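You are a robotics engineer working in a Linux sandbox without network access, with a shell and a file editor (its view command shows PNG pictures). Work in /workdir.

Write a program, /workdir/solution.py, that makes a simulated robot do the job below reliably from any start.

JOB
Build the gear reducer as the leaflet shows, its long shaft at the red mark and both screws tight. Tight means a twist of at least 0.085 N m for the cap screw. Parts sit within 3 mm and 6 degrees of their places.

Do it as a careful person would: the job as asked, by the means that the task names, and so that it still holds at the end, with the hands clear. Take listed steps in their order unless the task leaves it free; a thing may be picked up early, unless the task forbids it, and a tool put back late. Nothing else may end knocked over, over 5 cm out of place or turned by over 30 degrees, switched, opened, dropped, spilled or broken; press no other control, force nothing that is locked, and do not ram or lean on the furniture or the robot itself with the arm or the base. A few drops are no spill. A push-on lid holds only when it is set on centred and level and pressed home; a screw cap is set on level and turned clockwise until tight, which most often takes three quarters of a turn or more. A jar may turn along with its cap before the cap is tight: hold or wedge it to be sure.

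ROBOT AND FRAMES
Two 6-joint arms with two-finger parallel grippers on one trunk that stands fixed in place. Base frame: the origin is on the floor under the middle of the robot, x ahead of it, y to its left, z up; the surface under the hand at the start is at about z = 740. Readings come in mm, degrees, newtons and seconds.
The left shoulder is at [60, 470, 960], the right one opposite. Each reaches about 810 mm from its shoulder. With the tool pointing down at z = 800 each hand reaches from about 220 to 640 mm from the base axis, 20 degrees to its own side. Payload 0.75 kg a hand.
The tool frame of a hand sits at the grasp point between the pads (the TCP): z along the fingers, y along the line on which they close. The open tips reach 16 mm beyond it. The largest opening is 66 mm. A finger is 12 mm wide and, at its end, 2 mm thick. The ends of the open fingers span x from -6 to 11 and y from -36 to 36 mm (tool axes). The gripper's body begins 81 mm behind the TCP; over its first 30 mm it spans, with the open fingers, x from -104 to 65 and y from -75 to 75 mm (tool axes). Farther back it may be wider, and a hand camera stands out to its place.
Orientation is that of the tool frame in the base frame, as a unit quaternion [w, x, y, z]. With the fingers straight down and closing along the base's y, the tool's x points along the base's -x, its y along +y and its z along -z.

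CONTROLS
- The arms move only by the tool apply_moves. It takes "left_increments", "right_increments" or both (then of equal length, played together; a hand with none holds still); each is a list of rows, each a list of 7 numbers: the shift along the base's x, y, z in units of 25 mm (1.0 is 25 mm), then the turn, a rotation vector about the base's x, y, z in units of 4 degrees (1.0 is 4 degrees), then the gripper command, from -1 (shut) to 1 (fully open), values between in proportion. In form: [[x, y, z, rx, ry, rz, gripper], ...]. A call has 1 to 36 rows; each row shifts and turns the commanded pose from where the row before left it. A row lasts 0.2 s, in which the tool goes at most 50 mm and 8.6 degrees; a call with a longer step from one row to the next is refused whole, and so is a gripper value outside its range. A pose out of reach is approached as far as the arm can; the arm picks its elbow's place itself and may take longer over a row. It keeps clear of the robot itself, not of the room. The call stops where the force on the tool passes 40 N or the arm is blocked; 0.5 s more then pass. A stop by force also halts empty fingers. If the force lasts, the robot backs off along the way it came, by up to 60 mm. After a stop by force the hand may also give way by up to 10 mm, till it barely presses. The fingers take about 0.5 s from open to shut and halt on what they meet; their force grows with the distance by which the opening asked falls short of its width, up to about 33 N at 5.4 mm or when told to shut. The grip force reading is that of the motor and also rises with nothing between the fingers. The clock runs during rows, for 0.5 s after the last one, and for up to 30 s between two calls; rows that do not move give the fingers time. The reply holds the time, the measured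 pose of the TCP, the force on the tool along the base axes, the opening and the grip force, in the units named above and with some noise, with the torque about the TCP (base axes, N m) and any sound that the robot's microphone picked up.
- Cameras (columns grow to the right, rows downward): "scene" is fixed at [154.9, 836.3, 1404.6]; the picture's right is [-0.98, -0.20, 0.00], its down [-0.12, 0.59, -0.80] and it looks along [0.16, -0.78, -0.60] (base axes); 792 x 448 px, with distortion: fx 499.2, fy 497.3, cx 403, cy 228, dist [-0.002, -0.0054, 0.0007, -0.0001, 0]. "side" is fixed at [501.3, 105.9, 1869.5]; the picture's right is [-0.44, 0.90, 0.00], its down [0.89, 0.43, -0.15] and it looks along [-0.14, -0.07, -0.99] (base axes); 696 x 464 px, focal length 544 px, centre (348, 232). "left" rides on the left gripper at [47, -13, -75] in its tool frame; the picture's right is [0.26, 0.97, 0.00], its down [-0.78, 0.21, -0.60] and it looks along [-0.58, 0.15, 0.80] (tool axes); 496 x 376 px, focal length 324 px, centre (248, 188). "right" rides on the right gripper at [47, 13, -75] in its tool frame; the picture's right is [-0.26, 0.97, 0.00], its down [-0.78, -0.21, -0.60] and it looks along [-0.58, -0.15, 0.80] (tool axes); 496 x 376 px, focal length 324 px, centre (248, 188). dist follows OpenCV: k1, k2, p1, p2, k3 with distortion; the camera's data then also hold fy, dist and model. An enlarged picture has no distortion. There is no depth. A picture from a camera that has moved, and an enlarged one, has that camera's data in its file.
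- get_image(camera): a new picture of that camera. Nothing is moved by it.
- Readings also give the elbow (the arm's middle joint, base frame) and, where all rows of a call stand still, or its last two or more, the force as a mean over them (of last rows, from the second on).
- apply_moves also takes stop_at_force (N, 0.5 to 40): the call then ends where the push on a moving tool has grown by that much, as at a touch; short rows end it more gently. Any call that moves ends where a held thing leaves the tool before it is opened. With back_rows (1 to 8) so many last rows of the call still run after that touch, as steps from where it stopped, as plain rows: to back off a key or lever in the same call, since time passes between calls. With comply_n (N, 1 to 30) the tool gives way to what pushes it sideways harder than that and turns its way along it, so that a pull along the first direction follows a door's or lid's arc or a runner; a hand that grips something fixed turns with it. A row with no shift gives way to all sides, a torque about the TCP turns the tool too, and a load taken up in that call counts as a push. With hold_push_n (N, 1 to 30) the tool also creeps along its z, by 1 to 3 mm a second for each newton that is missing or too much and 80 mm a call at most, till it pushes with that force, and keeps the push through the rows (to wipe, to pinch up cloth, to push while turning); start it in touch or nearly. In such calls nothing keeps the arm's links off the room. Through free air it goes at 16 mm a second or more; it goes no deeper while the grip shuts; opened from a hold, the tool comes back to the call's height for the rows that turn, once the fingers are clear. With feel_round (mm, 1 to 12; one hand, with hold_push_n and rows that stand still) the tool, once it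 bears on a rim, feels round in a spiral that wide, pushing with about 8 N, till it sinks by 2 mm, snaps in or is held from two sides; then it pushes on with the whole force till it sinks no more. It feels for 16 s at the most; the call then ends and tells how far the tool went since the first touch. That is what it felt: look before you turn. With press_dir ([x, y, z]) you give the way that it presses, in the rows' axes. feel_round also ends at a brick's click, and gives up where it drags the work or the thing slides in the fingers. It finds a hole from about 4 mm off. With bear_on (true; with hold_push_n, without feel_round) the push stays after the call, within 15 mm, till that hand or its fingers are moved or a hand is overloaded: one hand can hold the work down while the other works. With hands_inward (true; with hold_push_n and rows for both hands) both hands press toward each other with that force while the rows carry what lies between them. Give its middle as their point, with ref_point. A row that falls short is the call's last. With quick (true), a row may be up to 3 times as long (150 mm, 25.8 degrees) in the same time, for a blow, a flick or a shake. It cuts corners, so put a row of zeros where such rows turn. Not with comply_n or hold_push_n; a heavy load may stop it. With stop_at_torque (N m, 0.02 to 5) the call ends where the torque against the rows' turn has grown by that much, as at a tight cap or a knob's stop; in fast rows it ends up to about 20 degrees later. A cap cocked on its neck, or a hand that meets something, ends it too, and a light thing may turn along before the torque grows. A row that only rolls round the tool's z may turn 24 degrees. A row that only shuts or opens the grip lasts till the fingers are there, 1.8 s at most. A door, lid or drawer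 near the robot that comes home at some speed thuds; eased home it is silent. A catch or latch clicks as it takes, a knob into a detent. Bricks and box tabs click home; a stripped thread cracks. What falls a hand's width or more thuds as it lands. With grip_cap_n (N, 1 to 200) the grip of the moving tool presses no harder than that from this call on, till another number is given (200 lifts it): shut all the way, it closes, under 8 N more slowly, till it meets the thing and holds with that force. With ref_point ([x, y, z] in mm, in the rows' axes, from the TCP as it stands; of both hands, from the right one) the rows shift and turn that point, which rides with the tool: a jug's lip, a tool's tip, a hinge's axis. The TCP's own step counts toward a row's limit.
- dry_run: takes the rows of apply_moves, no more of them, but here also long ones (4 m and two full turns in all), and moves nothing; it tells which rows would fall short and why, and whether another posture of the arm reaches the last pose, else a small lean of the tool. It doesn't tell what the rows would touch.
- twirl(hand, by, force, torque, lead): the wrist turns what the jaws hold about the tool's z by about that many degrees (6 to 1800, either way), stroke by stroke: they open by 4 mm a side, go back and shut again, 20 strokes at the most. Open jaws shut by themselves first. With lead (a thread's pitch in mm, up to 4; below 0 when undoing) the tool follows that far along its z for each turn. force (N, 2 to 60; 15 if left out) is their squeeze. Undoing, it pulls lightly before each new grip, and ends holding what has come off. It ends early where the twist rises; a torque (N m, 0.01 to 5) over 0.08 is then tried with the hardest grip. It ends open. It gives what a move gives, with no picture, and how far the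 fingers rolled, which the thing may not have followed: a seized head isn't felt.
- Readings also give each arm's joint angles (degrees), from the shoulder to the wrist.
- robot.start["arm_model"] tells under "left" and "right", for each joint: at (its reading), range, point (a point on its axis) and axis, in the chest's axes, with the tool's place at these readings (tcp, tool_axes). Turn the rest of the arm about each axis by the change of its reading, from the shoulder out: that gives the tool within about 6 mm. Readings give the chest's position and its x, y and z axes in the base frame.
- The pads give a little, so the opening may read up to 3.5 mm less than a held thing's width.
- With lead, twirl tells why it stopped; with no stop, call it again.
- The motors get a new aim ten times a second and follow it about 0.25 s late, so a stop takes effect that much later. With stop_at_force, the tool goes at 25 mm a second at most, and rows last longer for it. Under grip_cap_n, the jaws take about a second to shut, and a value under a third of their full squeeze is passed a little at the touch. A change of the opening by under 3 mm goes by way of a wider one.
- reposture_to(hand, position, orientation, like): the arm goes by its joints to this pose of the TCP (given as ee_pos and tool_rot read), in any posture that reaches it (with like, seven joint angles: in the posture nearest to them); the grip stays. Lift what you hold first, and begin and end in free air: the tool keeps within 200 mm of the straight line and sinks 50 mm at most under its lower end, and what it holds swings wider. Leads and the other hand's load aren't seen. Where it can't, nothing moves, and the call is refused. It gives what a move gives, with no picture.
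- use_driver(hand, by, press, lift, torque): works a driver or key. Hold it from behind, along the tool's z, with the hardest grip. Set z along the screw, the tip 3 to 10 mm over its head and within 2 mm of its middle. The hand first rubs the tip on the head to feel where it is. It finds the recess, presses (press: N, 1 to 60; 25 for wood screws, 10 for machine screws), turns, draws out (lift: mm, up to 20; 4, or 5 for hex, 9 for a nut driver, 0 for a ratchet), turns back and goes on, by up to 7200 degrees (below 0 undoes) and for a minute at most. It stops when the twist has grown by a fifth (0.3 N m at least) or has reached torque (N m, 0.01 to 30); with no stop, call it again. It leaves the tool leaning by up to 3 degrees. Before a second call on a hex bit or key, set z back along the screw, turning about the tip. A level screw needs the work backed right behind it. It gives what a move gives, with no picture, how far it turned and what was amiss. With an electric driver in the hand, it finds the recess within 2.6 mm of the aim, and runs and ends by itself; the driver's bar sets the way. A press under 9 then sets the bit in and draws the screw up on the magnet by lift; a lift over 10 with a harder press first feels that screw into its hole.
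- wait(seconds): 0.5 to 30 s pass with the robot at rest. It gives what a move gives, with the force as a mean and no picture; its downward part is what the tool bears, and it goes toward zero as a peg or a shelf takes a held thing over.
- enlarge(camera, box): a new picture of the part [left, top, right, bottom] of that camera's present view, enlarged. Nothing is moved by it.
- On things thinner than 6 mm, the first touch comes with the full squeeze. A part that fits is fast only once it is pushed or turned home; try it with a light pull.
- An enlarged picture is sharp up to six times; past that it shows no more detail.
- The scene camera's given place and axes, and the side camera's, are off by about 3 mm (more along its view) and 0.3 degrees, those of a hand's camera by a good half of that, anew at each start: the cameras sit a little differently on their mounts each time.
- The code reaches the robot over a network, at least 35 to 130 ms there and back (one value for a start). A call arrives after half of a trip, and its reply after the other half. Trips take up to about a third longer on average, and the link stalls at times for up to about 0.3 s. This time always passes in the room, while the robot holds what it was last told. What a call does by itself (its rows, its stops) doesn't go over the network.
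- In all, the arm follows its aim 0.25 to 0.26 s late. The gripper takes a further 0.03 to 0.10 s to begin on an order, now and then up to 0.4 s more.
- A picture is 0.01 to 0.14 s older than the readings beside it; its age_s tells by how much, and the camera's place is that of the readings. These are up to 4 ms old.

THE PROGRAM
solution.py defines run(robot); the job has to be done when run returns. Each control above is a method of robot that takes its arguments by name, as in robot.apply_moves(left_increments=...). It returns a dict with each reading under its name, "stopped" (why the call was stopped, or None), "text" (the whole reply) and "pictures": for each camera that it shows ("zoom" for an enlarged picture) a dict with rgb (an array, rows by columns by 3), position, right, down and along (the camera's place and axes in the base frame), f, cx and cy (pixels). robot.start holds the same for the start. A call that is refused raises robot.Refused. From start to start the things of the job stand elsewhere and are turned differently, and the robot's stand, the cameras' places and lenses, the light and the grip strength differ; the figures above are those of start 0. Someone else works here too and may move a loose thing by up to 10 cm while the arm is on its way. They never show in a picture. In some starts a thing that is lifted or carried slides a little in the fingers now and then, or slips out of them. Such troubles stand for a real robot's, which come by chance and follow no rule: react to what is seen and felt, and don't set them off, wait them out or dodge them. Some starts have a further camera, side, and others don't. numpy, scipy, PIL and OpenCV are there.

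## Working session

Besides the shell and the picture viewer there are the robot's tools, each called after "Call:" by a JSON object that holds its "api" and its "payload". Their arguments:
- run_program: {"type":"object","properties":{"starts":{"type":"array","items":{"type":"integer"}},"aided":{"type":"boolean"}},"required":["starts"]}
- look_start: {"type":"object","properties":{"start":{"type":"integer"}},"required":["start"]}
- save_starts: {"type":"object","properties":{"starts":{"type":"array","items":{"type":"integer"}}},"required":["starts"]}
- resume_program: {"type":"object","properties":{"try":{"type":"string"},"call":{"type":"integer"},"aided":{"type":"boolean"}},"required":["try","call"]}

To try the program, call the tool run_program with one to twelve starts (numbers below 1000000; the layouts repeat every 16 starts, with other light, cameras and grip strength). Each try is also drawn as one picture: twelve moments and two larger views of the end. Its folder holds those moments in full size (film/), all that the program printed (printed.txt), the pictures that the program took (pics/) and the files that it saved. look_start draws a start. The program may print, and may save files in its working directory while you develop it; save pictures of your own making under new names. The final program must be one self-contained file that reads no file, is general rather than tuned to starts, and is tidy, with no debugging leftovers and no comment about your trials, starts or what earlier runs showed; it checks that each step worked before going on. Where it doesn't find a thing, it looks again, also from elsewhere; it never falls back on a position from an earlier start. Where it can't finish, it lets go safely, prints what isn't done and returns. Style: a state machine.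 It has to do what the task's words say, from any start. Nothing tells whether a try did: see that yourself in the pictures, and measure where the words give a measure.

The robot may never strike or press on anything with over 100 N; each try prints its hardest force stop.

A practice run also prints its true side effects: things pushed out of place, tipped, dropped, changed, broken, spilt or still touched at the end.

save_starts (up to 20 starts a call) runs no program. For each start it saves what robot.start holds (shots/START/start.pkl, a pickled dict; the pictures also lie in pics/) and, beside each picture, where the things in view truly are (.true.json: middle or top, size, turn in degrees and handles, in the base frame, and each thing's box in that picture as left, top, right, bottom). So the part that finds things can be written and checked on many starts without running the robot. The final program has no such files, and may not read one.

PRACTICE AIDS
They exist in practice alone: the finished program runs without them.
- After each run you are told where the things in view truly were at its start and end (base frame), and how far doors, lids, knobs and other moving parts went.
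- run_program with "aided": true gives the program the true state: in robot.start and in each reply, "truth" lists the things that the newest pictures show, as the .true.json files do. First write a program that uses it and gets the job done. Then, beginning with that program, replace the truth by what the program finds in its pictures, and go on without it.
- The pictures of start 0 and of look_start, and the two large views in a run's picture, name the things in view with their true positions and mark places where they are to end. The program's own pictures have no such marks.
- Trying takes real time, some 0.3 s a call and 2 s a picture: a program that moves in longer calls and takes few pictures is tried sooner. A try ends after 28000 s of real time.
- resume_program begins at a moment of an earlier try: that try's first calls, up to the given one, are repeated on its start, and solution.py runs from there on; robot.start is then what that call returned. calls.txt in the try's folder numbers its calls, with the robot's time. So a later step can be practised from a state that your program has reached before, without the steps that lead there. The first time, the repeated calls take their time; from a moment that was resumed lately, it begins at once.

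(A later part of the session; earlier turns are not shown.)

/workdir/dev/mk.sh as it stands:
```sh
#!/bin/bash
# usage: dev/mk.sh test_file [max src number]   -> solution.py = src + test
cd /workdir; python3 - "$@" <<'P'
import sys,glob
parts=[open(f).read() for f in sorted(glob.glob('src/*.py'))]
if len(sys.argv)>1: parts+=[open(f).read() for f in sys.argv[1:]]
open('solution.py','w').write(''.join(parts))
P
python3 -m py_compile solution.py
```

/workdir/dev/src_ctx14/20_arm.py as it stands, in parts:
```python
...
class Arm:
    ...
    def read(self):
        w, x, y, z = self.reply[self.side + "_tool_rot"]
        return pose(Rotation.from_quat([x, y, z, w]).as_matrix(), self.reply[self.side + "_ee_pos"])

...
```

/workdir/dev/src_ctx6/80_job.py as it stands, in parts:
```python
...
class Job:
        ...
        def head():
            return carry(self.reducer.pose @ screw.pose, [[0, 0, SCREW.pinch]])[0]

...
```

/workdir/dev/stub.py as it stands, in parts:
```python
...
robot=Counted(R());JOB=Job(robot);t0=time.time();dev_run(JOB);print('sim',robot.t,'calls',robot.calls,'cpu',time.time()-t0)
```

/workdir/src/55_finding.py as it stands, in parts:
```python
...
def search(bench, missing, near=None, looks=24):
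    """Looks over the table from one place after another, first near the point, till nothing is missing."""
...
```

```bash
cd /workdir; cat > dev/tidy.py <<'E'
"""tidy.py [out]: the sources without dev lines; reports unused and undefined names"""
import sys,glob,ast,re,builtins,collections
text=''.join(open(f).read() for f in sorted(glob.glob('/workdir/src/*.py')) if '15_dev' not in f)
text=''.join(l for l in text.splitlines(True) if not l.rstrip().endswith('#dev'))
text=open('/workdir/dev/head.txt').read()+text
out=sys.argv[1] if len(sys.argv)>1 else '/tmp/tidy.py';open(out,'w').write(text)
tree=ast.parse(text);loads=collections.Counter();defs={}
for n in ast.walk(tree):
    if isinstance(n,ast.Name): (loads.update([n.id]) if isinstance(n.ctx,ast.Load) else defs.setdefault(n.id,n.lineno))
    elif isinstance(n,ast.Attribute): (loads.update([n.attr]) if isinstance(n.ctx,ast.Load) else defs.setdefault(n.attr,n.lineno))
    elif isinstance(n,(ast.FunctionDef,ast.ClassDef)): defs.setdefault(n.name,n.lineno)
    elif isinstance(n,ast.alias): defs.setdefault(n.asname or n.name,0)
    elif isinstance(n,ast.arg): defs.setdefault(n.arg,n.lineno)
    elif isinstance(n,ast.ExceptHandler) and n.name: defs.setdefault(n.name,n.lineno)
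print('unused',[(k,v) for k,v in defs.items() if not loads[k] and not k.startswith('_')])
print('undefined',{n.id for n in ast.walk(tree) if isinstance(n,ast.Name) and n.id not in defs and not hasattr(builtins,n.id)})
for f in ast.walk(tree):
    if isinstance(f,ast.FunctionDef):
        st={n.id for n in ast.walk(f) if isinstance(n,ast.Name) and isinstance(n.ctx,ast.Store)}|{a.arg for a in f.args.args};ld={n.id for n in ast.walk(f) if isinstance(n,ast.Name) and isinstance(n.ctx,ast.Load)}
        if st-ld-{'_','self'}: print('local unused',f.name,st-ld-{'_','self'})
L=text.split('\n');print(len(L),'lines; long',[(i+1,len(l)) for i,l in enumerate(L) if len(l)>135]);print([l for l in L if re.search(r'say\(|show\(|truth|#dev|traceback|open\(',l)])
E
cat > dev/head.txt <<'E'
"""Builds the gear reducer of the leaflet with two arms and their hand cameras.

Job, at the end of the file, is the state machine. It finds the base, calibrates each arm on it and takes stock of the
parts. For each step of the leaflet it then fetches the part, measures it in the fingers, feels it into its place and
looks whether it sits; the screws are tightened with the fingers. Things are found and measured by fitting the edges
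of their shapes to the pictures. Lengths are in mm and angles in degrees; a pose is a 4 x 4 matrix.
"""
E
python3 dev/tidy.py; cp dev/t_full.py dev/t_full_026.py; cat > dev/t_full.py <<'E'

def dev_setup(job, n):
    plan, recover = job.plan, job.recover
    def wrapped():
        return job.finish if job.robot.t > 3600 else plan()
    def limited():
        return job.give_up if job.robot.t > 3600 else recover()
    for f, name in ((wrapped, "plan"), (limited, "recover")):
        f.__name__ = name; setattr(job, name, f)
E
export OMP_NUM_THREADS=1; (python3 dev/stub.py 241 dev/t_full.py | tail -3) & (FAIL=0.05 python3 dev/stub.py 242 dev/t_full.py | tail -3); wait; grep -c Traceback /tmp/x_start24[12]/log.txt
```

```text
unused [('seek', 1867), ('mesh', 1948)]
undefined set()
local unused edges {'eye'}
local unused lasting_edges {'eye'}
local unused lasting_edges {'eye'}
local unused lasting_edges {'eye'}
local unused edges {'eye'}
2404 lines; long [(728, 136), (1178, 139), (1245, 141), (1918, 153)]
[]
Not done: tightening the screw -118 mm along the base and 1 more
sim 1382.8000000001166 calls 946 cpu 14.280203104019165
Giving up: the long shaft has moved
Not done: seating a long shaft, -60 mm along the base and 12 more
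sim 608.600000000007 calls 396 cpu 18.017935514450073
/tmp/x_start241/log.txt:0
/tmp/x_start242/log.txt:0
```

```bash
cd /workdir; dev/mk.sh dev/t_full.py
```

```text
(no output)
```

Call:
{"api": "run_program", "payload": {"starts": [240,241,242,243,244,246,248,251,252,253,254,255], "aided": true}}

```text
start 240: the program ran to its end; ended at 1384 s after 860 calls; force stops 0; side effects: none; picture: runs/027_start240/film.png
truly, at the start (base frame, mm): reducer base middle [397.0, 48.0, 786.0], turned -92.0 degrees; flanged housing middle [269.0, 377.0, 751.0], turned 168.0 degrees; ball bearing middle [337.0, 408.0, 746.0], turned -133.0 degrees; long shaft middle [476.0, 334.0, 795.0], turned -95.0 degrees; flanged housing middle [241.0, 300.0, 750.0], turned 171.0 degrees; ball bearing middle [492.0, 135.0, 746.0], turned -131.0 degrees; short shaft middle [470.0, 275.0, 786.0], turned -95.0 degrees; flanged housing middle [331.0, 264.0, 751.0], turned 75.0 degrees; ball bearing middle [486.0, 191.0, 746.0], turned 55.0 degrees; stepped shaft middle [481.0, 394.0, 786.0], turned -95.0 degrees; small gear middle [280.0, -126.0, 751.0], turned -110.0 degrees; large gear middle [266.0, -237.0, 751.0], turned 5.0 degrees; small gear middle [424.0, -251.0, 751.0], turned -36.0 degrees; large gear middle [327.0, -361.0, 751.0], turned 73.0 degrees; bridge bar middle [280.0, 50.0, 757.0], turned -97.0 degrees; hand wheel middle [535.0, -365.0, 751.0], turned 106.0 degrees
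truly, at the end (base frame, mm): reducer base middle [396.0, 47.0, 786.0], turned -92.0 degrees; flanged housing middle [394.0, -12.0, 765.0], turned -2.0 degrees; ball bearing middle [396.0, 47.0, 774.0], turned -178.0 degrees; long shaft middle [398.0, 107.0, 813.0], turned -118.0 degrees; flanged housing middle [396.0, 47.0, 764.0], turned 178.0 degrees; ball bearing middle [394.0, -13.0, 774.0], turned -163.0 degrees; short shaft middle [397.0, 47.0, 804.0], turned -149.0 degrees; flanged housing middle [398.0, 107.0, 765.0], turned -2.0 degrees; ball bearing middle [398.0, 107.0, 774.0], turned 33.0 degrees; stepped shaft middle [394.0, -13.0, 804.0], turned -139.0 degrees; small gear middle [398.0, 107.0, 794.0], turned -61.0 degrees; large gear middle [397.0, 47.0, 794.0], turned 87.0 degrees; small gear middle [397.0, 47.0, 816.0], turned 32.0 degrees; large gear middle [394.0, -13.0, 816.0], turned 101.0 degrees; bridge bar middle [396.0, 47.0, 837.0], turned -92.0 degrees; hand wheel middle [398.0, 107.0, 859.0], turned -177.0 degrees
The reducer is built and both screws are tight.

start 241: the program ran to its end; ended at 2224 s after 1415 calls; force stops 0; side effects: none; picture: runs/027_start241/film.png
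truly, at the start (base frame, mm): reducer base middle [565.0, 29.0, 786.0], turned 90.0 degrees; flanged housing middle [441.0, 368.0, 751.0], turned -48.0 degrees; ball bearing middle [367.0, 218.0, 746.0], turned -102.0 degrees; long shaft middle [620.0, 324.0, 795.0], turned -96.0 degrees; flanged housing middle [347.0, 442.0, 750.0], turned 46.0 degrees; ball bearing middle [549.0, 501.0, 746.0], turned -101.0 degrees; short shaft middle [613.0, 264.0, 786.0], turned -96.0 degrees; flanged housing middle [478.0, 226.0, 751.0], turned -88.0 degrees; ball bearing middle [588.0, 399.0, 754.0], turned 70.0 degrees; stepped shaft middle [626.0, 383.0, 786.0], turned -96.0 degrees; small gear middle [514.0, -163.0, 751.0], turned -58.0 degrees; large gear middle [363.0, -219.0, 751.0], turned 3.0 degrees; small gear middle [473.0, -261.0, 751.0], turned 31.0 degrees; large gear middle [433.0, -388.0, 751.0], turned -115.0 degrees; bridge bar middle [393.0, -26.0, 757.0], turned -93.0 degrees; hand wheel middle [650.0, -474.0, 751.0], turned 131.0 degrees
truly, at the end (base frame, mm): reducer base middle [565.0, 29.0, 786.0], turned 90.0 degrees; flanged housing middle [565.0, -31.0, 765.0], turned 0.0 degrees; ball bearing middle [565.0, 29.0, 778.0], turned -61.0 degrees; long shaft middle [570.0, -27.0, 814.0], turned -169.0 degrees; flanged housing middle [566.0, 29.0, 764.0], turned 0.0 degrees; ball bearing middle [565.0, -30.0, 775.0], turned 158.0 degrees; short shaft middle [697.0, -36.0, 768.0], turned -99.0 degrees; flanged housing middle [467.0, 82.0, 751.0], turned -55.0 degrees; ball bearing middle [667.0, -32.0, 753.0], turned 104.0 degrees; stepped shaft middle [666.0, 135.0, 764.0], turned -127.0 degrees; small gear middle [567.0, -29.0, 795.0], turned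 -105.0 degrees; large gear middle [678.0, 160.0, 780.0], turned 55.0 degrees; small gear middle [700.0, -23.0, 758.0], turned 82.0 degrees; large gear middle [696.0, -40.0, 772.0], turned -31.0 degrees; bridge bar middle [573.0, 34.0, 837.0], turned 90.0 degrees; hand wheel middle [650.0, -474.0, 751.0], turned 131.0 degrees
Giving up: the screw can't be reached
Not done: seating a screw, +118 mm along the base and 3 more

start 242: the program ran to its end; ended at 1310 s after 835 calls; force stops 0; side effects: none; picture: runs/027_start242/film.png
truly, at the start (base frame, mm): reducer base middle [443.0, 34.0, 786.0], turned -95.0 degrees; flanged housing middle [369.0, 520.0, 751.0], turned -1.0 degrees; ball bearing middle [352.0, 424.0, 746.0], turned 176.0 degrees; long shaft middle [488.0, 293.0, 795.0], turned -87.0 degrees; flanged housing middle [281.0, 414.0, 750.0], turned -116.0 degrees; ball bearing middle [641.0, 301.0, 746.0], turned -18.0 degrees; short shaft middle [492.0, 233.0, 786.0], turned -87.0 degrees; flanged housing middle [329.0, 294.0, 751.0], turned 179.0 degrees; ball bearing middle [546.0, 125.0, 746.0], turned 62.0 degrees; stepped shaft middle [485.0, 353.0, 786.0], turned -87.0 degrees; small gear middle [407.0, -207.0, 751.0], turned 103.0 degrees; large gear middle [304.0, -212.0, 751.0], turned -80.0 degrees; small gear middle [420.0, -287.0, 751.0], turned -126.0 degrees; large gear middle [327.0, -475.0, 751.0], turned -87.0 degrees; bridge bar middle [318.0, 112.0, 757.0], turned -96.0 degrees; hand wheel middle [258.0, -357.0, 751.0], turned -121.0 degrees
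truly, at the end (base frame, mm): reducer base middle [442.0, 34.0, 786.0], turned -95.0 degrees; flanged housing middle [436.0, -26.0, 765.0], turned -5.0 degrees; ball bearing middle [446.0, 93.0, 774.0], turned 137.0 degrees; long shaft middle [446.0, 93.0, 813.0], turned -131.0 degrees; flanged housing middle [441.0, 33.0, 764.0], turned -5.0 degrees; ball bearing middle [436.0, -26.0, 774.0], turned -51.0 degrees; short shaft middle [441.0, 33.0, 804.0], turned -71.0 degrees; flanged housing middle [447.0, 93.0, 765.0], turned 175.0 degrees; ball bearing middle [441.0, 33.0, 774.0], turned 60.0 degrees; stepped shaft middle [436.0, -26.0, 804.0], turned -143.0 degrees; small gear middle [446.0, 93.0, 794.0], turned 167.0 degrees; large gear middle [441.0, 33.0, 794.0], turned -131.0 degrees; small gear middle [441.0, 33.0, 816.0], turned -130.0 degrees; large gear middle [436.0, -26.0, 816.0], turned -82.0 degrees; bridge bar middle [441.0, 33.0, 837.0], turned -95.0 degrees; hand wheel middle [446.0, 93.0, 859.0], turned -67.0 degrees
The reducer is built and both screws are tight.

start 243: the program ran to its end; ended at 1710 s after 1085 calls; force stops 0; side effects: none; picture: runs/027_start243/film.png
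truly, at the start (base frame, mm): reducer base middle [522.0, -6.0, 786.0], turned -104.0 degrees; flanged housing middle [333.0, 271.0, 751.0], turned 170.0 degrees; ball bearing middle [392.0, 208.0, 746.0], turned -99.0 degrees; long shaft middle [548.0, 247.0, 795.0], turned -90.0 degrees; flanged housing middle [494.0, 412.0, 750.0], turned 77.0 degrees; ball bearing middle [297.0, 383.0, 746.0], turned -24.0 degrees; short shaft middle [547.0, 187.0, 786.0], turned -90.0 degrees; flanged housing middle [355.0, 129.0, 751.0], turned -80.0 degrees; ball bearing middle [416.0, 284.0, 746.0], turned 105.0 degrees; stepped shaft middle [548.0, 307.0, 786.0], turned -90.0 degrees; small gear middle [435.0, -223.0, 751.0], turned -123.0 degrees; large gear middle [313.0, -284.0, 751.0], turned 8.0 degrees; small gear middle [439.0, -328.0, 751.0], turned -150.0 degrees; large gear middle [343.0, -436.0, 751.0], turned 82.0 degrees; bridge bar middle [345.0, -87.0, 757.0], turned -86.0 degrees; hand wheel middle [508.0, -438.0, 751.0], turned 77.0 degrees
truly, at the end (base frame, mm): reducer base middle [522.0, -6.0, 786.0], turned -104.0 degrees; flanged housing middle [507.0, -64.0, 765.0], turned 166.0 degrees; ball bearing middle [537.0, 53.0, 774.0], turned -142.0 degrees; long shaft middle [536.0, 53.0, 813.0], turned 179.0 degrees; flanged housing middle [521.0, -6.0, 764.0], turned -14.0 degrees; ball bearing middle [507.0, -65.0, 774.0], turned -28.0 degrees; short shaft middle [521.0, -6.0, 804.0], turned 172.0 degrees; flanged housing middle [536.0, 53.0, 765.0], turned -14.0 degrees; ball bearing middle [521.0, -6.0, 774.0], turned 137.0 degrees; stepped shaft middle [507.0, -65.0, 804.0], turned -164.0 degrees; small gear middle [536.0, 53.0, 794.0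], turned -118.0 degrees; large gear middle [521.0, -6.0, 794.0], turned -5.0 degrees; small gear middle [521.0, -6.0, 816.0], turned -72.0 degrees; large gear middle [507.0, -65.0, 816.0], turned 75.0 degrees; bridge bar middle [522.0, -6.0, 837.0], turned -104.0 degrees; hand wheel middle [536.0, 52.0, 859.0], turned 119.0 degrees
The reducer is built and both screws are tight.

start 244: the program ran to its end; ended at 1684 s after 1105 calls; force stops 0; side effects: none; picture: runs/027_start244/film.png
truly, at the start (base frame, mm): reducer base middle [556.0, 66.0, 786.0], turned -70.0 degrees; flanged housing middle [368.0, 412.0, 751.0], turned 166.0 degrees; ball bearing middle [436.0, 90.0, 746.0], turned 0.0 degrees; long shaft middle [575.0, 350.0, 795.0], turned -90.0 degrees; flanged housing middle [667.0, 464.0, 750.0], turned 14.0 degrees; ball bearing middle [706.0, 220.0, 746.0], turned 84.0 degrees; short shaft middle [575.0, 290.0, 786.0], turned -90.0 degrees; flanged housing middle [413.0, 271.0, 751.0], turned -12.0 degrees; ball bearing middle [413.0, 350.0, 746.0], turned 165.0 degrees; stepped shaft middle [575.0, 410.0, 786.0], turned -90.0 degrees; small gear middle [506.0, -167.0, 751.0], turned -41.0 degrees; large gear middle [391.0, -185.0, 751.0], turned -77.0 degrees; small gear middle [455.0, -291.0, 751.0], turned -77.0 degrees; large gear middle [429.0, -394.0, 751.0], turned -54.0 degrees; bridge bar middle [375.0, 56.0, 757.0], turned -96.0 degrees; hand wheel middle [552.0, -328.0, 751.0], turned -153.0 degrees
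truly, at the end (base frame, mm): reducer base middle [551.0, 61.0, 786.0], turned -74.0 degrees; flanged housing middle [567.0, 4.0, 765.0], turned -164.0 degrees; ball bearing middle [534.0, 118.0, 774.0], turned -6.0 degrees; long shaft middle [534.0, 118.0, 813.0], turned -132.0 degrees; flanged housing middle [551.0, 61.0, 764.0], turned 16.0 degrees; ball bearing middle [568.0, 4.0, 774.0], turned 41.0 degrees; short shaft middle [551.0, 61.0, 804.0], turned -159.0 degrees; flanged housing middle [534.0, 118.0, 765.0], turned 16.0 degrees; ball bearing middle [551.0, 61.0, 774.0], turned -162.0 degrees; stepped shaft middle [568.0, 4.0, 804.0], turned -75.0 degrees; small gear middle [551.0, 61.0, 816.0], turned -42.0 degrees; large gear middle [550.0, 61.0, 794.0], turned -37.0 degrees; small gear middle [534.0, 118.0, 794.0], turned -69.0 degrees; large gear middle [568.0, 4.0, 816.0], turned -75.0 degrees; bridge bar middle [551.0, 61.0, 837.0], turned -74.0 degrees; hand wheel middle [534.0, 118.0, 859.0], turned -76.0 degrees
The reducer is built and both screws are tight.

start 246: the program ran to its end; ended at 2823 s after 1831 calls; force stops 0; side effects: none; picture: runs/027_start246/film.png
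truly, at the start (base frame, mm): reducer base middle [469.0, -54.0, 786.0], turned -92.0 degrees; flanged housing middle [225.0, 320.0, 751.0], turned 53.0 degrees; ball bearing middle [516.0, 256.0, 746.0], turned 74.0 degrees; long shaft middle [412.0, 232.0, 795.0], turned -97.0 degrees; flanged housing middle [278.0, 486.0, 750.0], turned 56.0 degrees; ball bearing middle [608.0, 268.0, 746.0], turned -48.0 degrees; short shaft middle [404.0, 172.0, 786.0], turned -97.0 degrees; flanged housing middle [328.0, -111.0, 751.0], turned 112.0 degrees; ball bearing middle [582.0, 346.0, 746.0], turned -92.0 degrees; stepped shaft middle [420.0, 291.0, 786.0], turned -97.0 degrees; small gear middle [369.0, -198.0, 751.0], turned 173.0 degrees; large gear middle [250.0, -264.0, 751.0], turned -114.0 degrees; small gear middle [354.0, -268.0, 751.0], turned -43.0 degrees; large gear middle [335.0, -431.0, 751.0], turned 8.0 degrees; bridge bar middle [219.0, -5.0, 757.0], turned -96.0 degrees; hand wheel middle [205.0, -402.0, 751.0], turned -53.0 degrees
truly, at the end (base frame, mm): reducer base middle [470.0, -54.0, 786.0], turned -92.0 degrees; flanged housing middle [468.0, -114.0, 765.0], turned -2.0 degrees; long shaft middle [473.0, 6.0, 813.0], turned 83.0 degrees; flanged housing middle [470.0, -54.0, 764.0], turned -2.0 degrees; ball bearing middle [468.0, -114.0, 774.0], turned -114.0 degrees; short shaft middle [470.0, -54.0, 804.0], turned -38.0 degrees; flanged housing middle [472.0, 6.0, 765.0], turned 178.0 degrees; ball bearing middle [473.0, 6.0, 774.0], turned -156.0 degrees; stepped shaft middle [468.0, -114.0, 804.0], turned 162.0 degrees; small gear middle [473.0, 6.0, 794.0], turned 86.0 degrees; large gear middle [470.0, -54.0, 794.0], turned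 -35.0 degrees; small gear middle [470.0, -54.0, 816.0], turned 18.0 degrees; large gear middle [468.0, -114.0, 816.0], turned 39.0 degrees; bridge bar middle [470.0, -54.0, 837.0], turned 88.0 degrees; hand wheel middle [468.0, 24.0, 856.0], turned -124.0 degrees; cap screw middle [474.0, 64.0, 827.0], turned 52.0 degrees
Giving up: not found: hand wheel
Not done: seating a hand wheel, -60 mm along the base and 0 more

start 248: the program ran to its end; ended at 1390 s after 880 calls; force stops 0; side effects: none; picture: runs/027_start248/film.png
truly, at the start (base frame, mm): reducer base middle [488.0, 41.0, 786.0], turned -94.0 degrees; flanged housing middle [364.0, 438.0, 751.0], turned 70.0 degrees; ball bearing middle [304.0, 338.0, 746.0], turned 110.0 degrees; long shaft middle [542.0, 387.0, 795.0], turned -89.0 degrees; flanged housing middle [283.0, 446.0, 750.0], turned -92.0 degrees; ball bearing middle [598.0, 171.0, 746.0], turned 8.0 degrees; short shaft middle [543.0, 327.0, 786.0], turned -89.0 degrees; flanged housing middle [398.0, 339.0, 751.0], turned -74.0 degrees; ball bearing middle [561.0, 253.0, 746.0], turned -78.0 degrees; stepped shaft middle [541.0, 447.0, 786.0], turned -89.0 degrees; small gear middle [508.0, -194.0, 751.0], turned -91.0 degrees; large gear middle [335.0, -140.0, 751.0], turned -41.0 degrees; small gear middle [355.0, -244.0, 751.0], turned -27.0 degrees; large gear middle [391.0, -426.0, 751.0], turned -113.0 degrees; bridge bar middle [317.0, 67.0, 757.0], turned -90.0 degrees; hand wheel middle [573.0, -364.0, 751.0], turned 97.0 degrees
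truly, at the end (base frame, mm): reducer base middle [488.0, 40.0, 786.0], turned -95.0 degrees; flanged housing middle [492.0, 100.0, 765.0], turned -4.0 degrees; ball bearing middle [483.0, -19.0, 774.0], turned -4.0 degrees; long shaft middle [492.0, 100.0, 813.0], turned -101.0 degrees; flanged housing middle [487.0, 41.0, 764.0], turned -5.0 degrees; ball bearing middle [487.0, 41.0, 774.0], turned -6.0 degrees; short shaft middle [487.0, 41.0, 804.0], turned -133.0 degrees; flanged housing middle [483.0, -19.0, 765.0], turned 175.0 degrees; ball bearing middle [492.0, 100.0, 774.0], turned -117.0 degrees; stepped shaft middle [483.0, -19.0, 804.0], turned -136.0 degrees; small gear middle [487.0, 41.0, 816.0], turned -136.0 degrees; large gear middle [487.0, 40.0, 794.0], turned -76.0 degrees; small gear middle [492.0, 100.0, 794.0], turned 75.0 degrees; large gear middle [483.0, -19.0, 816.0], turned -16.0 degrees; bridge bar middle [488.0, 40.0, 837.0], turned -95.0 degrees; hand wheel middle [492.0, 100.0, 859.0], turned -162.0 degrees
The reducer is built and both screws are tight.

start 251: the program ran to its end; ended at 1443 s after 881 calls; force stops 0; side effects: none; picture: runs/027_start251/film.png
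truly, at the start (base frame, mm): reducer base middle [416.0, -136.0, 786.0], turned -90.0 degrees; flanged housing middle [499.0, 330.0, 751.0], turned -18.0 degrees; ball bearing middle [523.0, 49.0, 746.0], turned 12.0 degrees; long shaft middle [412.0, 139.0, 795.0], turned -110.0 degrees; flanged housing middle [245.0, 182.0, 750.0], turned -24.0 degrees; ball bearing middle [529.0, -15.0, 746.0], turned -60.0 degrees; short shaft middle [391.0, 83.0, 786.0], turned -110.0 degrees; flanged housing middle [588.0, 190.0, 751.0], turned 47.0 degrees; ball bearing middle [221.0, 44.0, 746.0], turned 177.0 degrees; stepped shaft middle [432.0, 196.0, 786.0], turned -110.0 degrees; small gear middle [482.0, -339.0, 751.0], turned -46.0 degrees; large gear middle [261.0, -369.0, 751.0], turned -178.0 degrees; small gear middle [410.0, -435.0, 751.0], turned 24.0 degrees; large gear middle [316.0, -517.0, 751.0], turned 76.0 degrees; bridge bar middle [272.0, -148.0, 757.0], turned -103.0 degrees; hand wheel middle [469.0, -600.0, 751.0], turned -124.0 degrees
truly, at the end (base frame, mm): reducer base middle [416.0, -136.0, 786.0], turned -90.0 degrees; flanged housing middle [417.0, -76.0, 765.0], turned 180.0 degrees; ball bearing middle [417.0, -196.0, 774.0], turned -57.0 degrees; long shaft middle [417.0, -76.0, 813.0], turned -149.0 degrees; flanged housing middle [416.0, -136.0, 764.0], turned 0.0 degrees; short shaft middle [416.0, -136.0, 804.0], turned -108.0 degrees; flanged housing middle [416.0, -196.0, 765.0], turned 180.0 degrees; ball bearing middle [417.0, -76.0, 774.0], turned 52.0 degrees; stepped shaft middle [417.0, -196.0, 804.0], turned 131.0 degrees; small gear middle [417.0, -76.0, 794.0], turned -86.0 degrees; large gear middle [417.0, -196.0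, 816.0], turned -172.0 degrees; small gear middle [416.0, -136.0, 816.0], turned 68.0 degrees; large gear middle [416.0, -136.0, 794.0], turned 136.0 degrees; bridge bar middle [417.0, -136.0, 837.0], turned -90.0 degrees; hand wheel middle [417.0, -76.0, 859.0], turned -89.0 degrees; cap screw middle [416.0, -18.0, 827.0], turned 1.0 degrees
The reducer is built and both screws are tight.

start 252: the program ran to its end; ended at 1328 s after 832 calls; force stops 0; side effects: none; picture: runs/027_start252/film.png
truly, at the start (base frame, mm): reducer base middle [454.0, -19.0, 786.0], turned 74.0 degrees; flanged housing middle [328.0, 262.0, 751.0], turned -147.0 degrees; ball bearing middle [474.0, 393.0, 746.0], turned -74.0 degrees; long shaft middle [475.0, 250.0, 795.0], turned -90.0 degrees; flanged housing middle [583.0, 283.0, 750.0], turned -57.0 degrees; ball bearing middle [311.0, 350.0, 746.0], turned -34.0 degrees; short shaft middle [475.0, 190.0, 786.0], turned -90.0 degrees; flanged housing middle [298.0, 154.0, 751.0], turned -126.0 degrees; ball bearing middle [253.0, 275.0, 746.0], turned 21.0 degrees; stepped shaft middle [475.0, 310.0, 786.0], turned -90.0 degrees; small gear middle [432.0, -221.0, 751.0], turned -99.0 degrees; large gear middle [299.0, -258.0, 751.0], turned -107.0 degrees; small gear middle [412.0, -329.0, 751.0], turned -55.0 degrees; large gear middle [252.0, -422.0, 751.0], turned -171.0 degrees; bridge bar middle [291.0, -56.0, 757.0], turned -96.0 degrees; hand wheel middle [360.0, -485.0, 751.0], turned 17.0 degrees
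truly, at the end (base frame, mm): reducer base middle [454.0, -19.0, 786.0], turned 74.0 degrees; flanged housing middle [471.0, 39.0, 765.0], turned 164.0 degrees; ball bearing middle [437.0, -76.0, 774.0], turned -132.0 degrees; long shaft middle [438.0, -76.0, 813.0], turned -85.0 degrees; flanged housing middle [454.0, -18.0, 764.0], turned -16.0 degrees; ball bearing middle [454.0, -18.0, 774.0], turned -151.0 degrees; short shaft middle [454.0, -18.0, 804.0], turned -75.0 degrees; flanged housing middle [437.0, -76.0, 765.0], turned 164.0 degrees; ball bearing middle [471.0, 39.0, 774.0], turned 108.0 degrees; stepped shaft middle [471.0, 40.0, 804.0], turned -133.0 degrees; small gear middle [438.0, -76.0, 794.0], turned -89.0 degrees; large gear middle [454.0, -18.0, 794.0], turned -136.0 degrees; small gear middle [454.0, -18.0, 816.0], turned -76.0 degrees; large gear middle [471.0, 39.0, 816.0], turned 107.0 degrees; bridge bar middle [454.0, -18.0, 837.0], turned -106.0 degrees; hand wheel middle [438.0, -76.0, 859.0], turned 95.0 degrees
The reducer is built and both screws are tight.

start 253: the program ran to its end; ended at 1310 s after 805 calls; force stops 0; side effects: none; picture: runs/027_start253/film.png
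truly, at the start (base frame, mm): reducer base middle [404.0, 64.0, 786.0], turned -94.0 degrees; flanged housing middle [291.0, 258.0, 751.0], turned -107.0 degrees; ball bearing middle [384.0, 498.0, 746.0], turned 82.0 degrees; long shaft middle [435.0, 341.0, 795.0], turned -92.0 degrees; flanged housing middle [539.0, 420.0, 750.0], turned 55.0 degrees; ball bearing middle [393.0, 547.0, 746.0], turned 180.0 degrees; short shaft middle [433.0, 281.0, 786.0], turned -92.0 degrees; flanged housing middle [543.0, 208.0, 751.0], turned -173.0 degrees; ball bearing middle [544.0, 108.0, 746.0], turned -57.0 degrees; stepped shaft middle [437.0, 400.0, 786.0], turned -92.0 degrees; small gear middle [415.0, -147.0, 751.0], turned -109.0 degrees; large gear middle [280.0, -195.0, 751.0], turned 43.0 degrees; small gear middle [395.0, -221.0, 751.0], turned -75.0 degrees; large gear middle [380.0, -369.0, 751.0], turned -21.0 degrees; bridge bar middle [272.0, 17.0, 757.0], turned -77.0 degrees; hand wheel middle [560.0, 20.0, 751.0], turned -158.0 degrees
truly, at the end (base frame, mm): reducer base middle [403.0, 64.0, 786.0], turned -94.0 degrees; flanged housing middle [399.0, 4.0, 765.0], turned 176.0 degrees; ball bearing middle [402.0, 63.0, 774.0], turned 20.0 degrees; long shaft middle [407.0, 124.0, 813.0], turned -178.0 degrees; flanged housing middle [403.0, 63.0, 764.0], turned -4.0 degrees; ball bearing middle [407.0, 123.0, 774.0], turned 126.0 degrees; short shaft middle [402.0, 63.0, 804.0], turned -127.0 degrees; flanged housing middle [407.0, 124.0, 765.0], turned 176.0 degrees; ball bearing middle [398.0, 4.0, 774.0], turned -68.0 degrees; stepped shaft middle [398.0, 4.0, 804.0], turned -142.0 degrees; small gear middle [402.0, 63.0, 816.0], turned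 -126.0 degrees; large gear middle [398.0, 4.0, 816.0], turned 35.0 degrees; small gear middle [407.0, 124.0, 794.0], turned -54.0 degrees; large gear middle [402.0, 63.0, 794.0], turned -3.0 degrees; bridge bar middle [402.0, 63.0, 837.0], turned -94.0 degrees; hand wheel middle [407.0, 124.0, 859.0], turned -177.0 degrees
The reducer is built and both screws are tight.

start 254: the program ran to its end; ended at 1571 s after 965 calls; force stops 0; side effects: none; picture: runs/027_start254/film.png
truly, at the start (base frame, mm): reducer base middle [528.0, 3.0, 786.0], turned 88.0 degrees; flanged housing middle [365.0, 289.0, 751.0], turned -173.0 degrees; ball bearing middle [400.0, 174.0, 746.0], turned 73.0 degrees; long shaft middle [532.0, 248.0, 795.0], turned -89.0 degrees; flanged housing middle [331.0, 188.0, 750.0], turned -64.0 degrees; ball bearing middle [459.0, 287.0, 754.0], turned -101.0 degrees; short shaft middle [534.0, 188.0, 786.0], turned -89.0 degrees; flanged housing middle [547.0, 427.0, 751.0], turned -79.0 degrees; ball bearing middle [339.0, 368.0, 746.0], turned 76.0 degrees; stepped shaft middle [531.0, 308.0, 786.0], turned -89.0 degrees; small gear middle [490.0, -324.0, 751.0], turned 179.0 degrees; large gear middle [360.0, -246.0, 751.0], turned -79.0 degrees; small gear middle [487.0, -416.0, 751.0], turned 8.0 degrees; large gear middle [308.0, -459.0, 751.0], turned -107.0 degrees; bridge bar middle [382.0, -36.0, 757.0], turned -64.0 degrees; hand wheel middle [513.0, -484.0, 751.0], turned 26.0 degrees
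truly, at the end (base frame, mm): reducer base middle [527.0, 4.0, 786.0], turned 89.0 degrees; flanged housing middle [525.0, -57.0, 765.0], turned 179.0 degrees; ball bearing middle [525.0, -57.0, 774.0], turned -16.0 degrees; long shaft middle [525.0, -56.0, 813.0], turned 135.0 degrees; flanged housing middle [527.0, 4.0, 764.0], turned -1.0 degrees; ball bearing middle [527.0, 4.0, 774.0], turned -71.0 degrees; short shaft middle [528.0, 4.0, 804.0], turned -55.0 degrees; flanged housing middle [528.0, 63.0, 765.0], turned 179.0 degrees; ball bearing middle [529.0, 63.0, 774.0], turned -4.0 degrees; stepped shaft middle [528.0, 64.0, 804.0], turned -131.0 degrees; small gear middle [525.0, -57.0, 794.0], turned -162.0 degrees; large gear middle [528.0, 4.0, 794.0], turned 8.0 degrees; small gear middle [528.0, 4.0, 816.0], turned 1.0 degrees; large gear middle [528.0, 64.0, 816.0], turned -15.0 degrees; bridge bar middle [527.0, 4.0, 837.0], turned -91.0 degrees; hand wheel middle [526.0, -56.0, 859.0], turned 70.0 degrees
The reducer is built and both screws are tight.

start 255: the program ran to its end; ended at 1647 s after 1030 calls; force stops 0; side effects: none; picture: runs/027_start255/film.png
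truly, at the start (base frame, mm): reducer base middle [527.0, -44.0, 786.0], turned -86.0 degrees; flanged housing middle [377.0, 298.0, 751.0], turned 25.0 degrees; ball bearing middle [613.0, 161.0, 746.0], turned 29.0 degrees; long shaft middle [529.0, 262.0, 795.0], turned -91.0 degrees; flanged housing middle [625.0, 373.0, 750.0], turned 10.0 degrees; ball bearing middle [290.0, 146.0, 746.0], turned 160.0 degrees; short shaft middle [528.0, 202.0, 786.0], turned -91.0 degrees; flanged housing middle [388.0, 158.0, 751.0], turned 176.0 degrees; ball bearing middle [307.0, 370.0, 746.0], turned 61.0 degrees; stepped shaft middle [531.0, 322.0, 786.0], turned -91.0 degrees; small gear middle [512.0, -232.0, 751.0], turned -165.0 degrees; large gear middle [345.0, -280.0, 751.0], turned -72.0 degrees; small gear middle [509.0, -306.0, 751.0], turned -53.0 degrees; large gear middle [350.0, -476.0, 751.0], turned 42.0 degrees; bridge bar middle [332.0, -55.0, 757.0], turned -90.0 degrees; hand wheel middle [561.0, -405.0, 751.0], turned 72.0 degrees
truly, at the end (base frame, mm): reducer base middle [528.0, -44.0, 786.0], turned -86.0 degrees; flanged housing middle [532.0, -104.0, 765.0], turned 4.0 degrees; ball bearing middle [532.0, -104.0, 774.0], turned 11.0 degrees; long shaft middle [523.0, 17.0, 813.0], turned 172.0 degrees; flanged housing middle [528.0, -43.0, 764.0], turned 4.0 degrees; short shaft middle [527.0, -43.0, 805.0], turned -154.0 degrees; flanged housing middle [523.0, 16.0, 765.0], turned -176.0 degrees; ball bearing middle [527.0, -43.0, 774.0], turned 128.0 degrees; stepped shaft middle [532.0, -103.0, 804.0], turned -166.0 degrees; small gear middle [523.0, 17.0, 794.0], turned 176.0 degrees; large gear middle [527.0, -43.0, 794.0],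 turned 29.0 degrees; small gear middle [527.0, -43.0, 816.0], turned -38.0 degrees; large gear middle [532.0, -103.0, 816.0], turned 130.0 degrees; bridge bar middle [528.0, -43.0, 837.0], turned -86.0 degrees; hand wheel middle [523.0, 17.0, 859.0], turned 112.0 degrees; cap screw middle [537.0, -162.0, 827.0], turned -83.0 degrees
The reducer is built and both screws are tight.
```

```bash
cd /workdir; for d in runs/027*; do echo "$d: $(grep '!!!!' $d/log.txt | cut -c6-60 | sed 's/Setback//; s/Lost//; s/Jam//; s/[()"]//g; s/the //' | tr -d "'" | uniq -c | awk '{$1=($1>1?$1"x":"");print}' | tr '\n' ';' | cut -c1-520)"; done
```

```text
runs/027_start240:  Sliplarge gear slipped from the fingers; hand wheel isnt where it was; hand wheel has moved;
runs/027_start241:  bearing has moved;2x bearing hangs 8 mm above its place; bearing cant be seated with this grip; bridge bar has swivelled in the fingers; bridge bar cant be seated with this grip; bridge bar has swivelled in the fingers; bridge bar cant be seated with this grip; left hand met something on its way; bridge bar cant be seated with this grip; screw hangs 19 mm above its place; screw hangs 28 mm above its place; screw has swivelled in the fingers; screw doesnt sit in its place; screw isnt where it was;12x screw cant be 
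runs/027_start242:  screw has swivelled in the fingers;
runs/027_start243:  bearing isnt where it was; short shaft has swivelled in the fingers; short shaft cant be seated with this grip;
runs/027_start244:  bearing doesnt sit in its place;
runs/027_start246:  blue housing isnt where it was; screw cant be seated with this grip; left hand met something on its way;2x screw has swivelled in the fingers;2x hand wheel has swivelled in the fingers; hand wheel doesnt sit in its place; hand wheel isnt where it was;11x not found: hand wheel;
runs/027_start248:  Slipbridge bar slipped from the fingers; right hand met something on its way;
runs/027_start251:  right hand met something on its way;
runs/027_start252: 
runs/027_start253:  blue housing isnt where it was;
runs/027_start254:  screws head wasnt caught;
runs/027_start255:  large gear hangs 24 mm above its place; hand wheel has moved;
```

```bash
cd /workdir; f=runs/027_start241/log.txt; grep -n "=====\|!!!!\|seated\|inserted" $f | sed 's/-0\. /0 /g; s/\([0-9]\)\.\([] ,]\)/\1\2/g; s/\([0-9]\)\.0\([], )]\)/\1\2/g; s/seated.*|.*| /seated /' | cut -c1-130 | head -64
```

```text
37:===== leg blue housing left 14.71 pitch 45 320 [447.7 370.9 739.3] False
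55:  inserted [-0.2 0.3 0.3 0.4 -1.2 1.6]
58:  seated 0.85 70 [0.2 -0.1 -0.1 1.2 -0.7 -0.4] [p113] [([565, -31, 765], -1, 0)]
60:===== leg green housing left 10.35 pitch 0 280 [351.5 444.4 739.3] [450 375]
77:===== leg green housing left 7.22 pitch 35 320 [450 374.6 739.3] False
95:  inserted [-0.2 0 0 -0.7 -1.2 0.9]
98:  seated 0.85 73 [-0.4 -0.5 -0.5 1 -0.2 -0.5] [p162] [([566, 29, 764], 0, 0)]
100:===== leg blue housing left 6.86 pitch 35 0 [485.6 229.9 739.3] False
118:  inserted [0.1 0.1 -0.2 1.2 -0.5 0.1]
121:  seated 0.98 81 [0.1 -0.2 -0.8 0.9 -0.1 -0.3] [p188] [([566, 89, 765], 0, 0)]
123:===== leg bearing left 11.13 pitch 40 60 [553.5 505.4 739.3] False
140:  inserted [-0.3 0 -0.2 -0.4 -0.9 5.8]
143:  seated 0.63 68 [-0.4 -0.1 0 -0.4 -2 1.1] [p213] [([565, -31, 774], 160, 0)]
145:===== leg bearing left 5.44 pitch 30 270 [373.5 220.3 739.3] False
165:  inserted [0.3 0.4 -0.1 -0.1 -0.4 2.7]
168:  seated 0.61 66 [0.1 -0.2 0 -0.1 1.4 1.3] [p243] [([566, 29, 774], -52, 0)]
170:===== leg bearing left 9.4 pitch 30 330 [600.5 403.8 739.3] False
173:!!!! 'the bearing has moved'
175:===== leg bearing left 4.24 pitch 20 350 [593.9 403.9 745.3] False
207:  inserted [-0.4 -0.7 0.1 -0.3 -0.9 8.2]
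208:!!!! Jam('the bearing hangs 8 mm above its place')
236:  inserted [-0.4 -0.4 0 -0.4 -0.9 8.3]
237:!!!! Jam('the bearing hangs 8 mm above its place')
241:!!!! "the bearing can't be seated with this grip"
253:===== leg bearing left 6.09 pitch 15 20 [426.8 199.8 739.3] False
278:  inserted [0 -0.3 0.2 -0.8 -0.7 6 ]
281:  seated 0.62 67 [0.6 -0.2 0 -0.6 -0.6 0.6] [p418] [([565, 89, 774], -12, 0)]
283:===== leg long shaft left 8.83 pitch 20 60 [627.8 325 745.3] [475 0]
301:===== leg long shaft right 4.33 pitch 30 180 [476.7 -1.7 739.3] False
328:  inserted [0 0.3 0.7 -2.4 -0.8 1.4]
331:  seated 0.81 42 [-0.2 -3.8 -4.1 6.5 -1.6 1.3] [p490] [([566, -31, 813], -170, 0)]
333:===== leg short shaft left 4.05 pitch 30 60 [622.2 265.2 745.3] False
352:  inserted [3.1 4.9 -2.7 -2.7 0.8 1.1]
355:  seated 0.64 37 [6.7 -3.1 0.7 4.6 8.5 0.8] [p520] [([566, 29, 804], -131, 0)]
357:===== leg stepped shaft left 2.31 pitch 20 60 [633.5 384.7 745.3] False
376:  inserted [-0.3 -0.7 0.1 1.1 -1.5 1.8]
379:  seated 0.71 61 [-2.8 2 0.1 -1.6 -2.5 -0.7] [p549] [([565, 90, 804], -143, 0)]
381:===== leg small gear right 6.97 pitch 35 40 [525.6 -159.4 739.3] False
406:  inserted [-0.2 1 0.5 -0.7 -1.8 1.5]
409:  seated 0.72 36 [2.3 -0.4 2.7 -2 0.4 1 ] [p585] [([564, -31, 794], -113, 0)]
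411:===== leg large gear right 14.21 pitch 55 120 [444.5 -387.1 739.3] False
440:  inserted [-0.3 0.3 -0.1 1.2 0.1 -0.1]
443:  seated 0.81 63 [-0.7 0.7 -2.9 2.1 -3.7 1.8] [p623] [([565, 30, 794], 170, 0)]
445:===== leg small gear right 10.25 pitch 15 90 [483.5 -257.8 739.3] [475 -25]
463:===== leg small gear left 5.8 pitch 30 350 [474.8 -25.9 739.3] False
497:  inserted [-1 -0.7 -0.2 4.7 -1.6 0.4]
500:  seated 0.68 43 [-0.2 -1.1 0.5 2.9 0.4 -0.2] [p703] [([565, 30, 816], 52, 0), ([565, 30, 794], 171, 0)]
502:===== leg large gear right 16.83 pitch 45 60 [373.7 -216.2 739.3] [375 175]
520:===== leg large gear left 3.63 pitch 20 0 [375 177.5 739.3] False
546:  inserted [-0.2 0 -0.3 0.5 -0.6 0.9]
549:  seated 0.82 82 [0 0.4 -0.1 -0.3 -0.1 0 ] [p763] [([565, 90, 816], 34, 0)]
551:===== leg bridge bar left 9.45 pitch 40 180 [401.8 -23.1 751.3] False
584:!!!! Jam('the bridge bar has swivelled in the fingers')
587:!!!! "the bridge bar can't be seated with this grip"
601:===== leg bridge bar left 13.68 pitch 40 180 [402.5 199.9 739.3] False
628:!!!! Jam('the bridge bar has swivelled in the fingers')
631:!!!! "the bridge bar can't be seated with this grip"
643:===== leg bridge bar left 19.39 pitch 40 0 [401.3 200.7 739.3] False
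671:!!!! Setback('the left hand met something on its way')
679:!!!! "the bridge bar can't be seated with this grip"
692:===== leg bridge bar left 14.63 pitch 45 0 [402.7 199.5 739.3] False
720:  inserted [0 0.7 0.1 -1.2 2.3 1.7]
723:  seated 0.94 113 [-0.5 -0.1 -0.1 -4 -2 0.6] [p985] [([565, 32, 837], 90, 0)]
725:===== leg screw right 6.49 pitch 35 90 [693.8 -237.1 743.3] False
```

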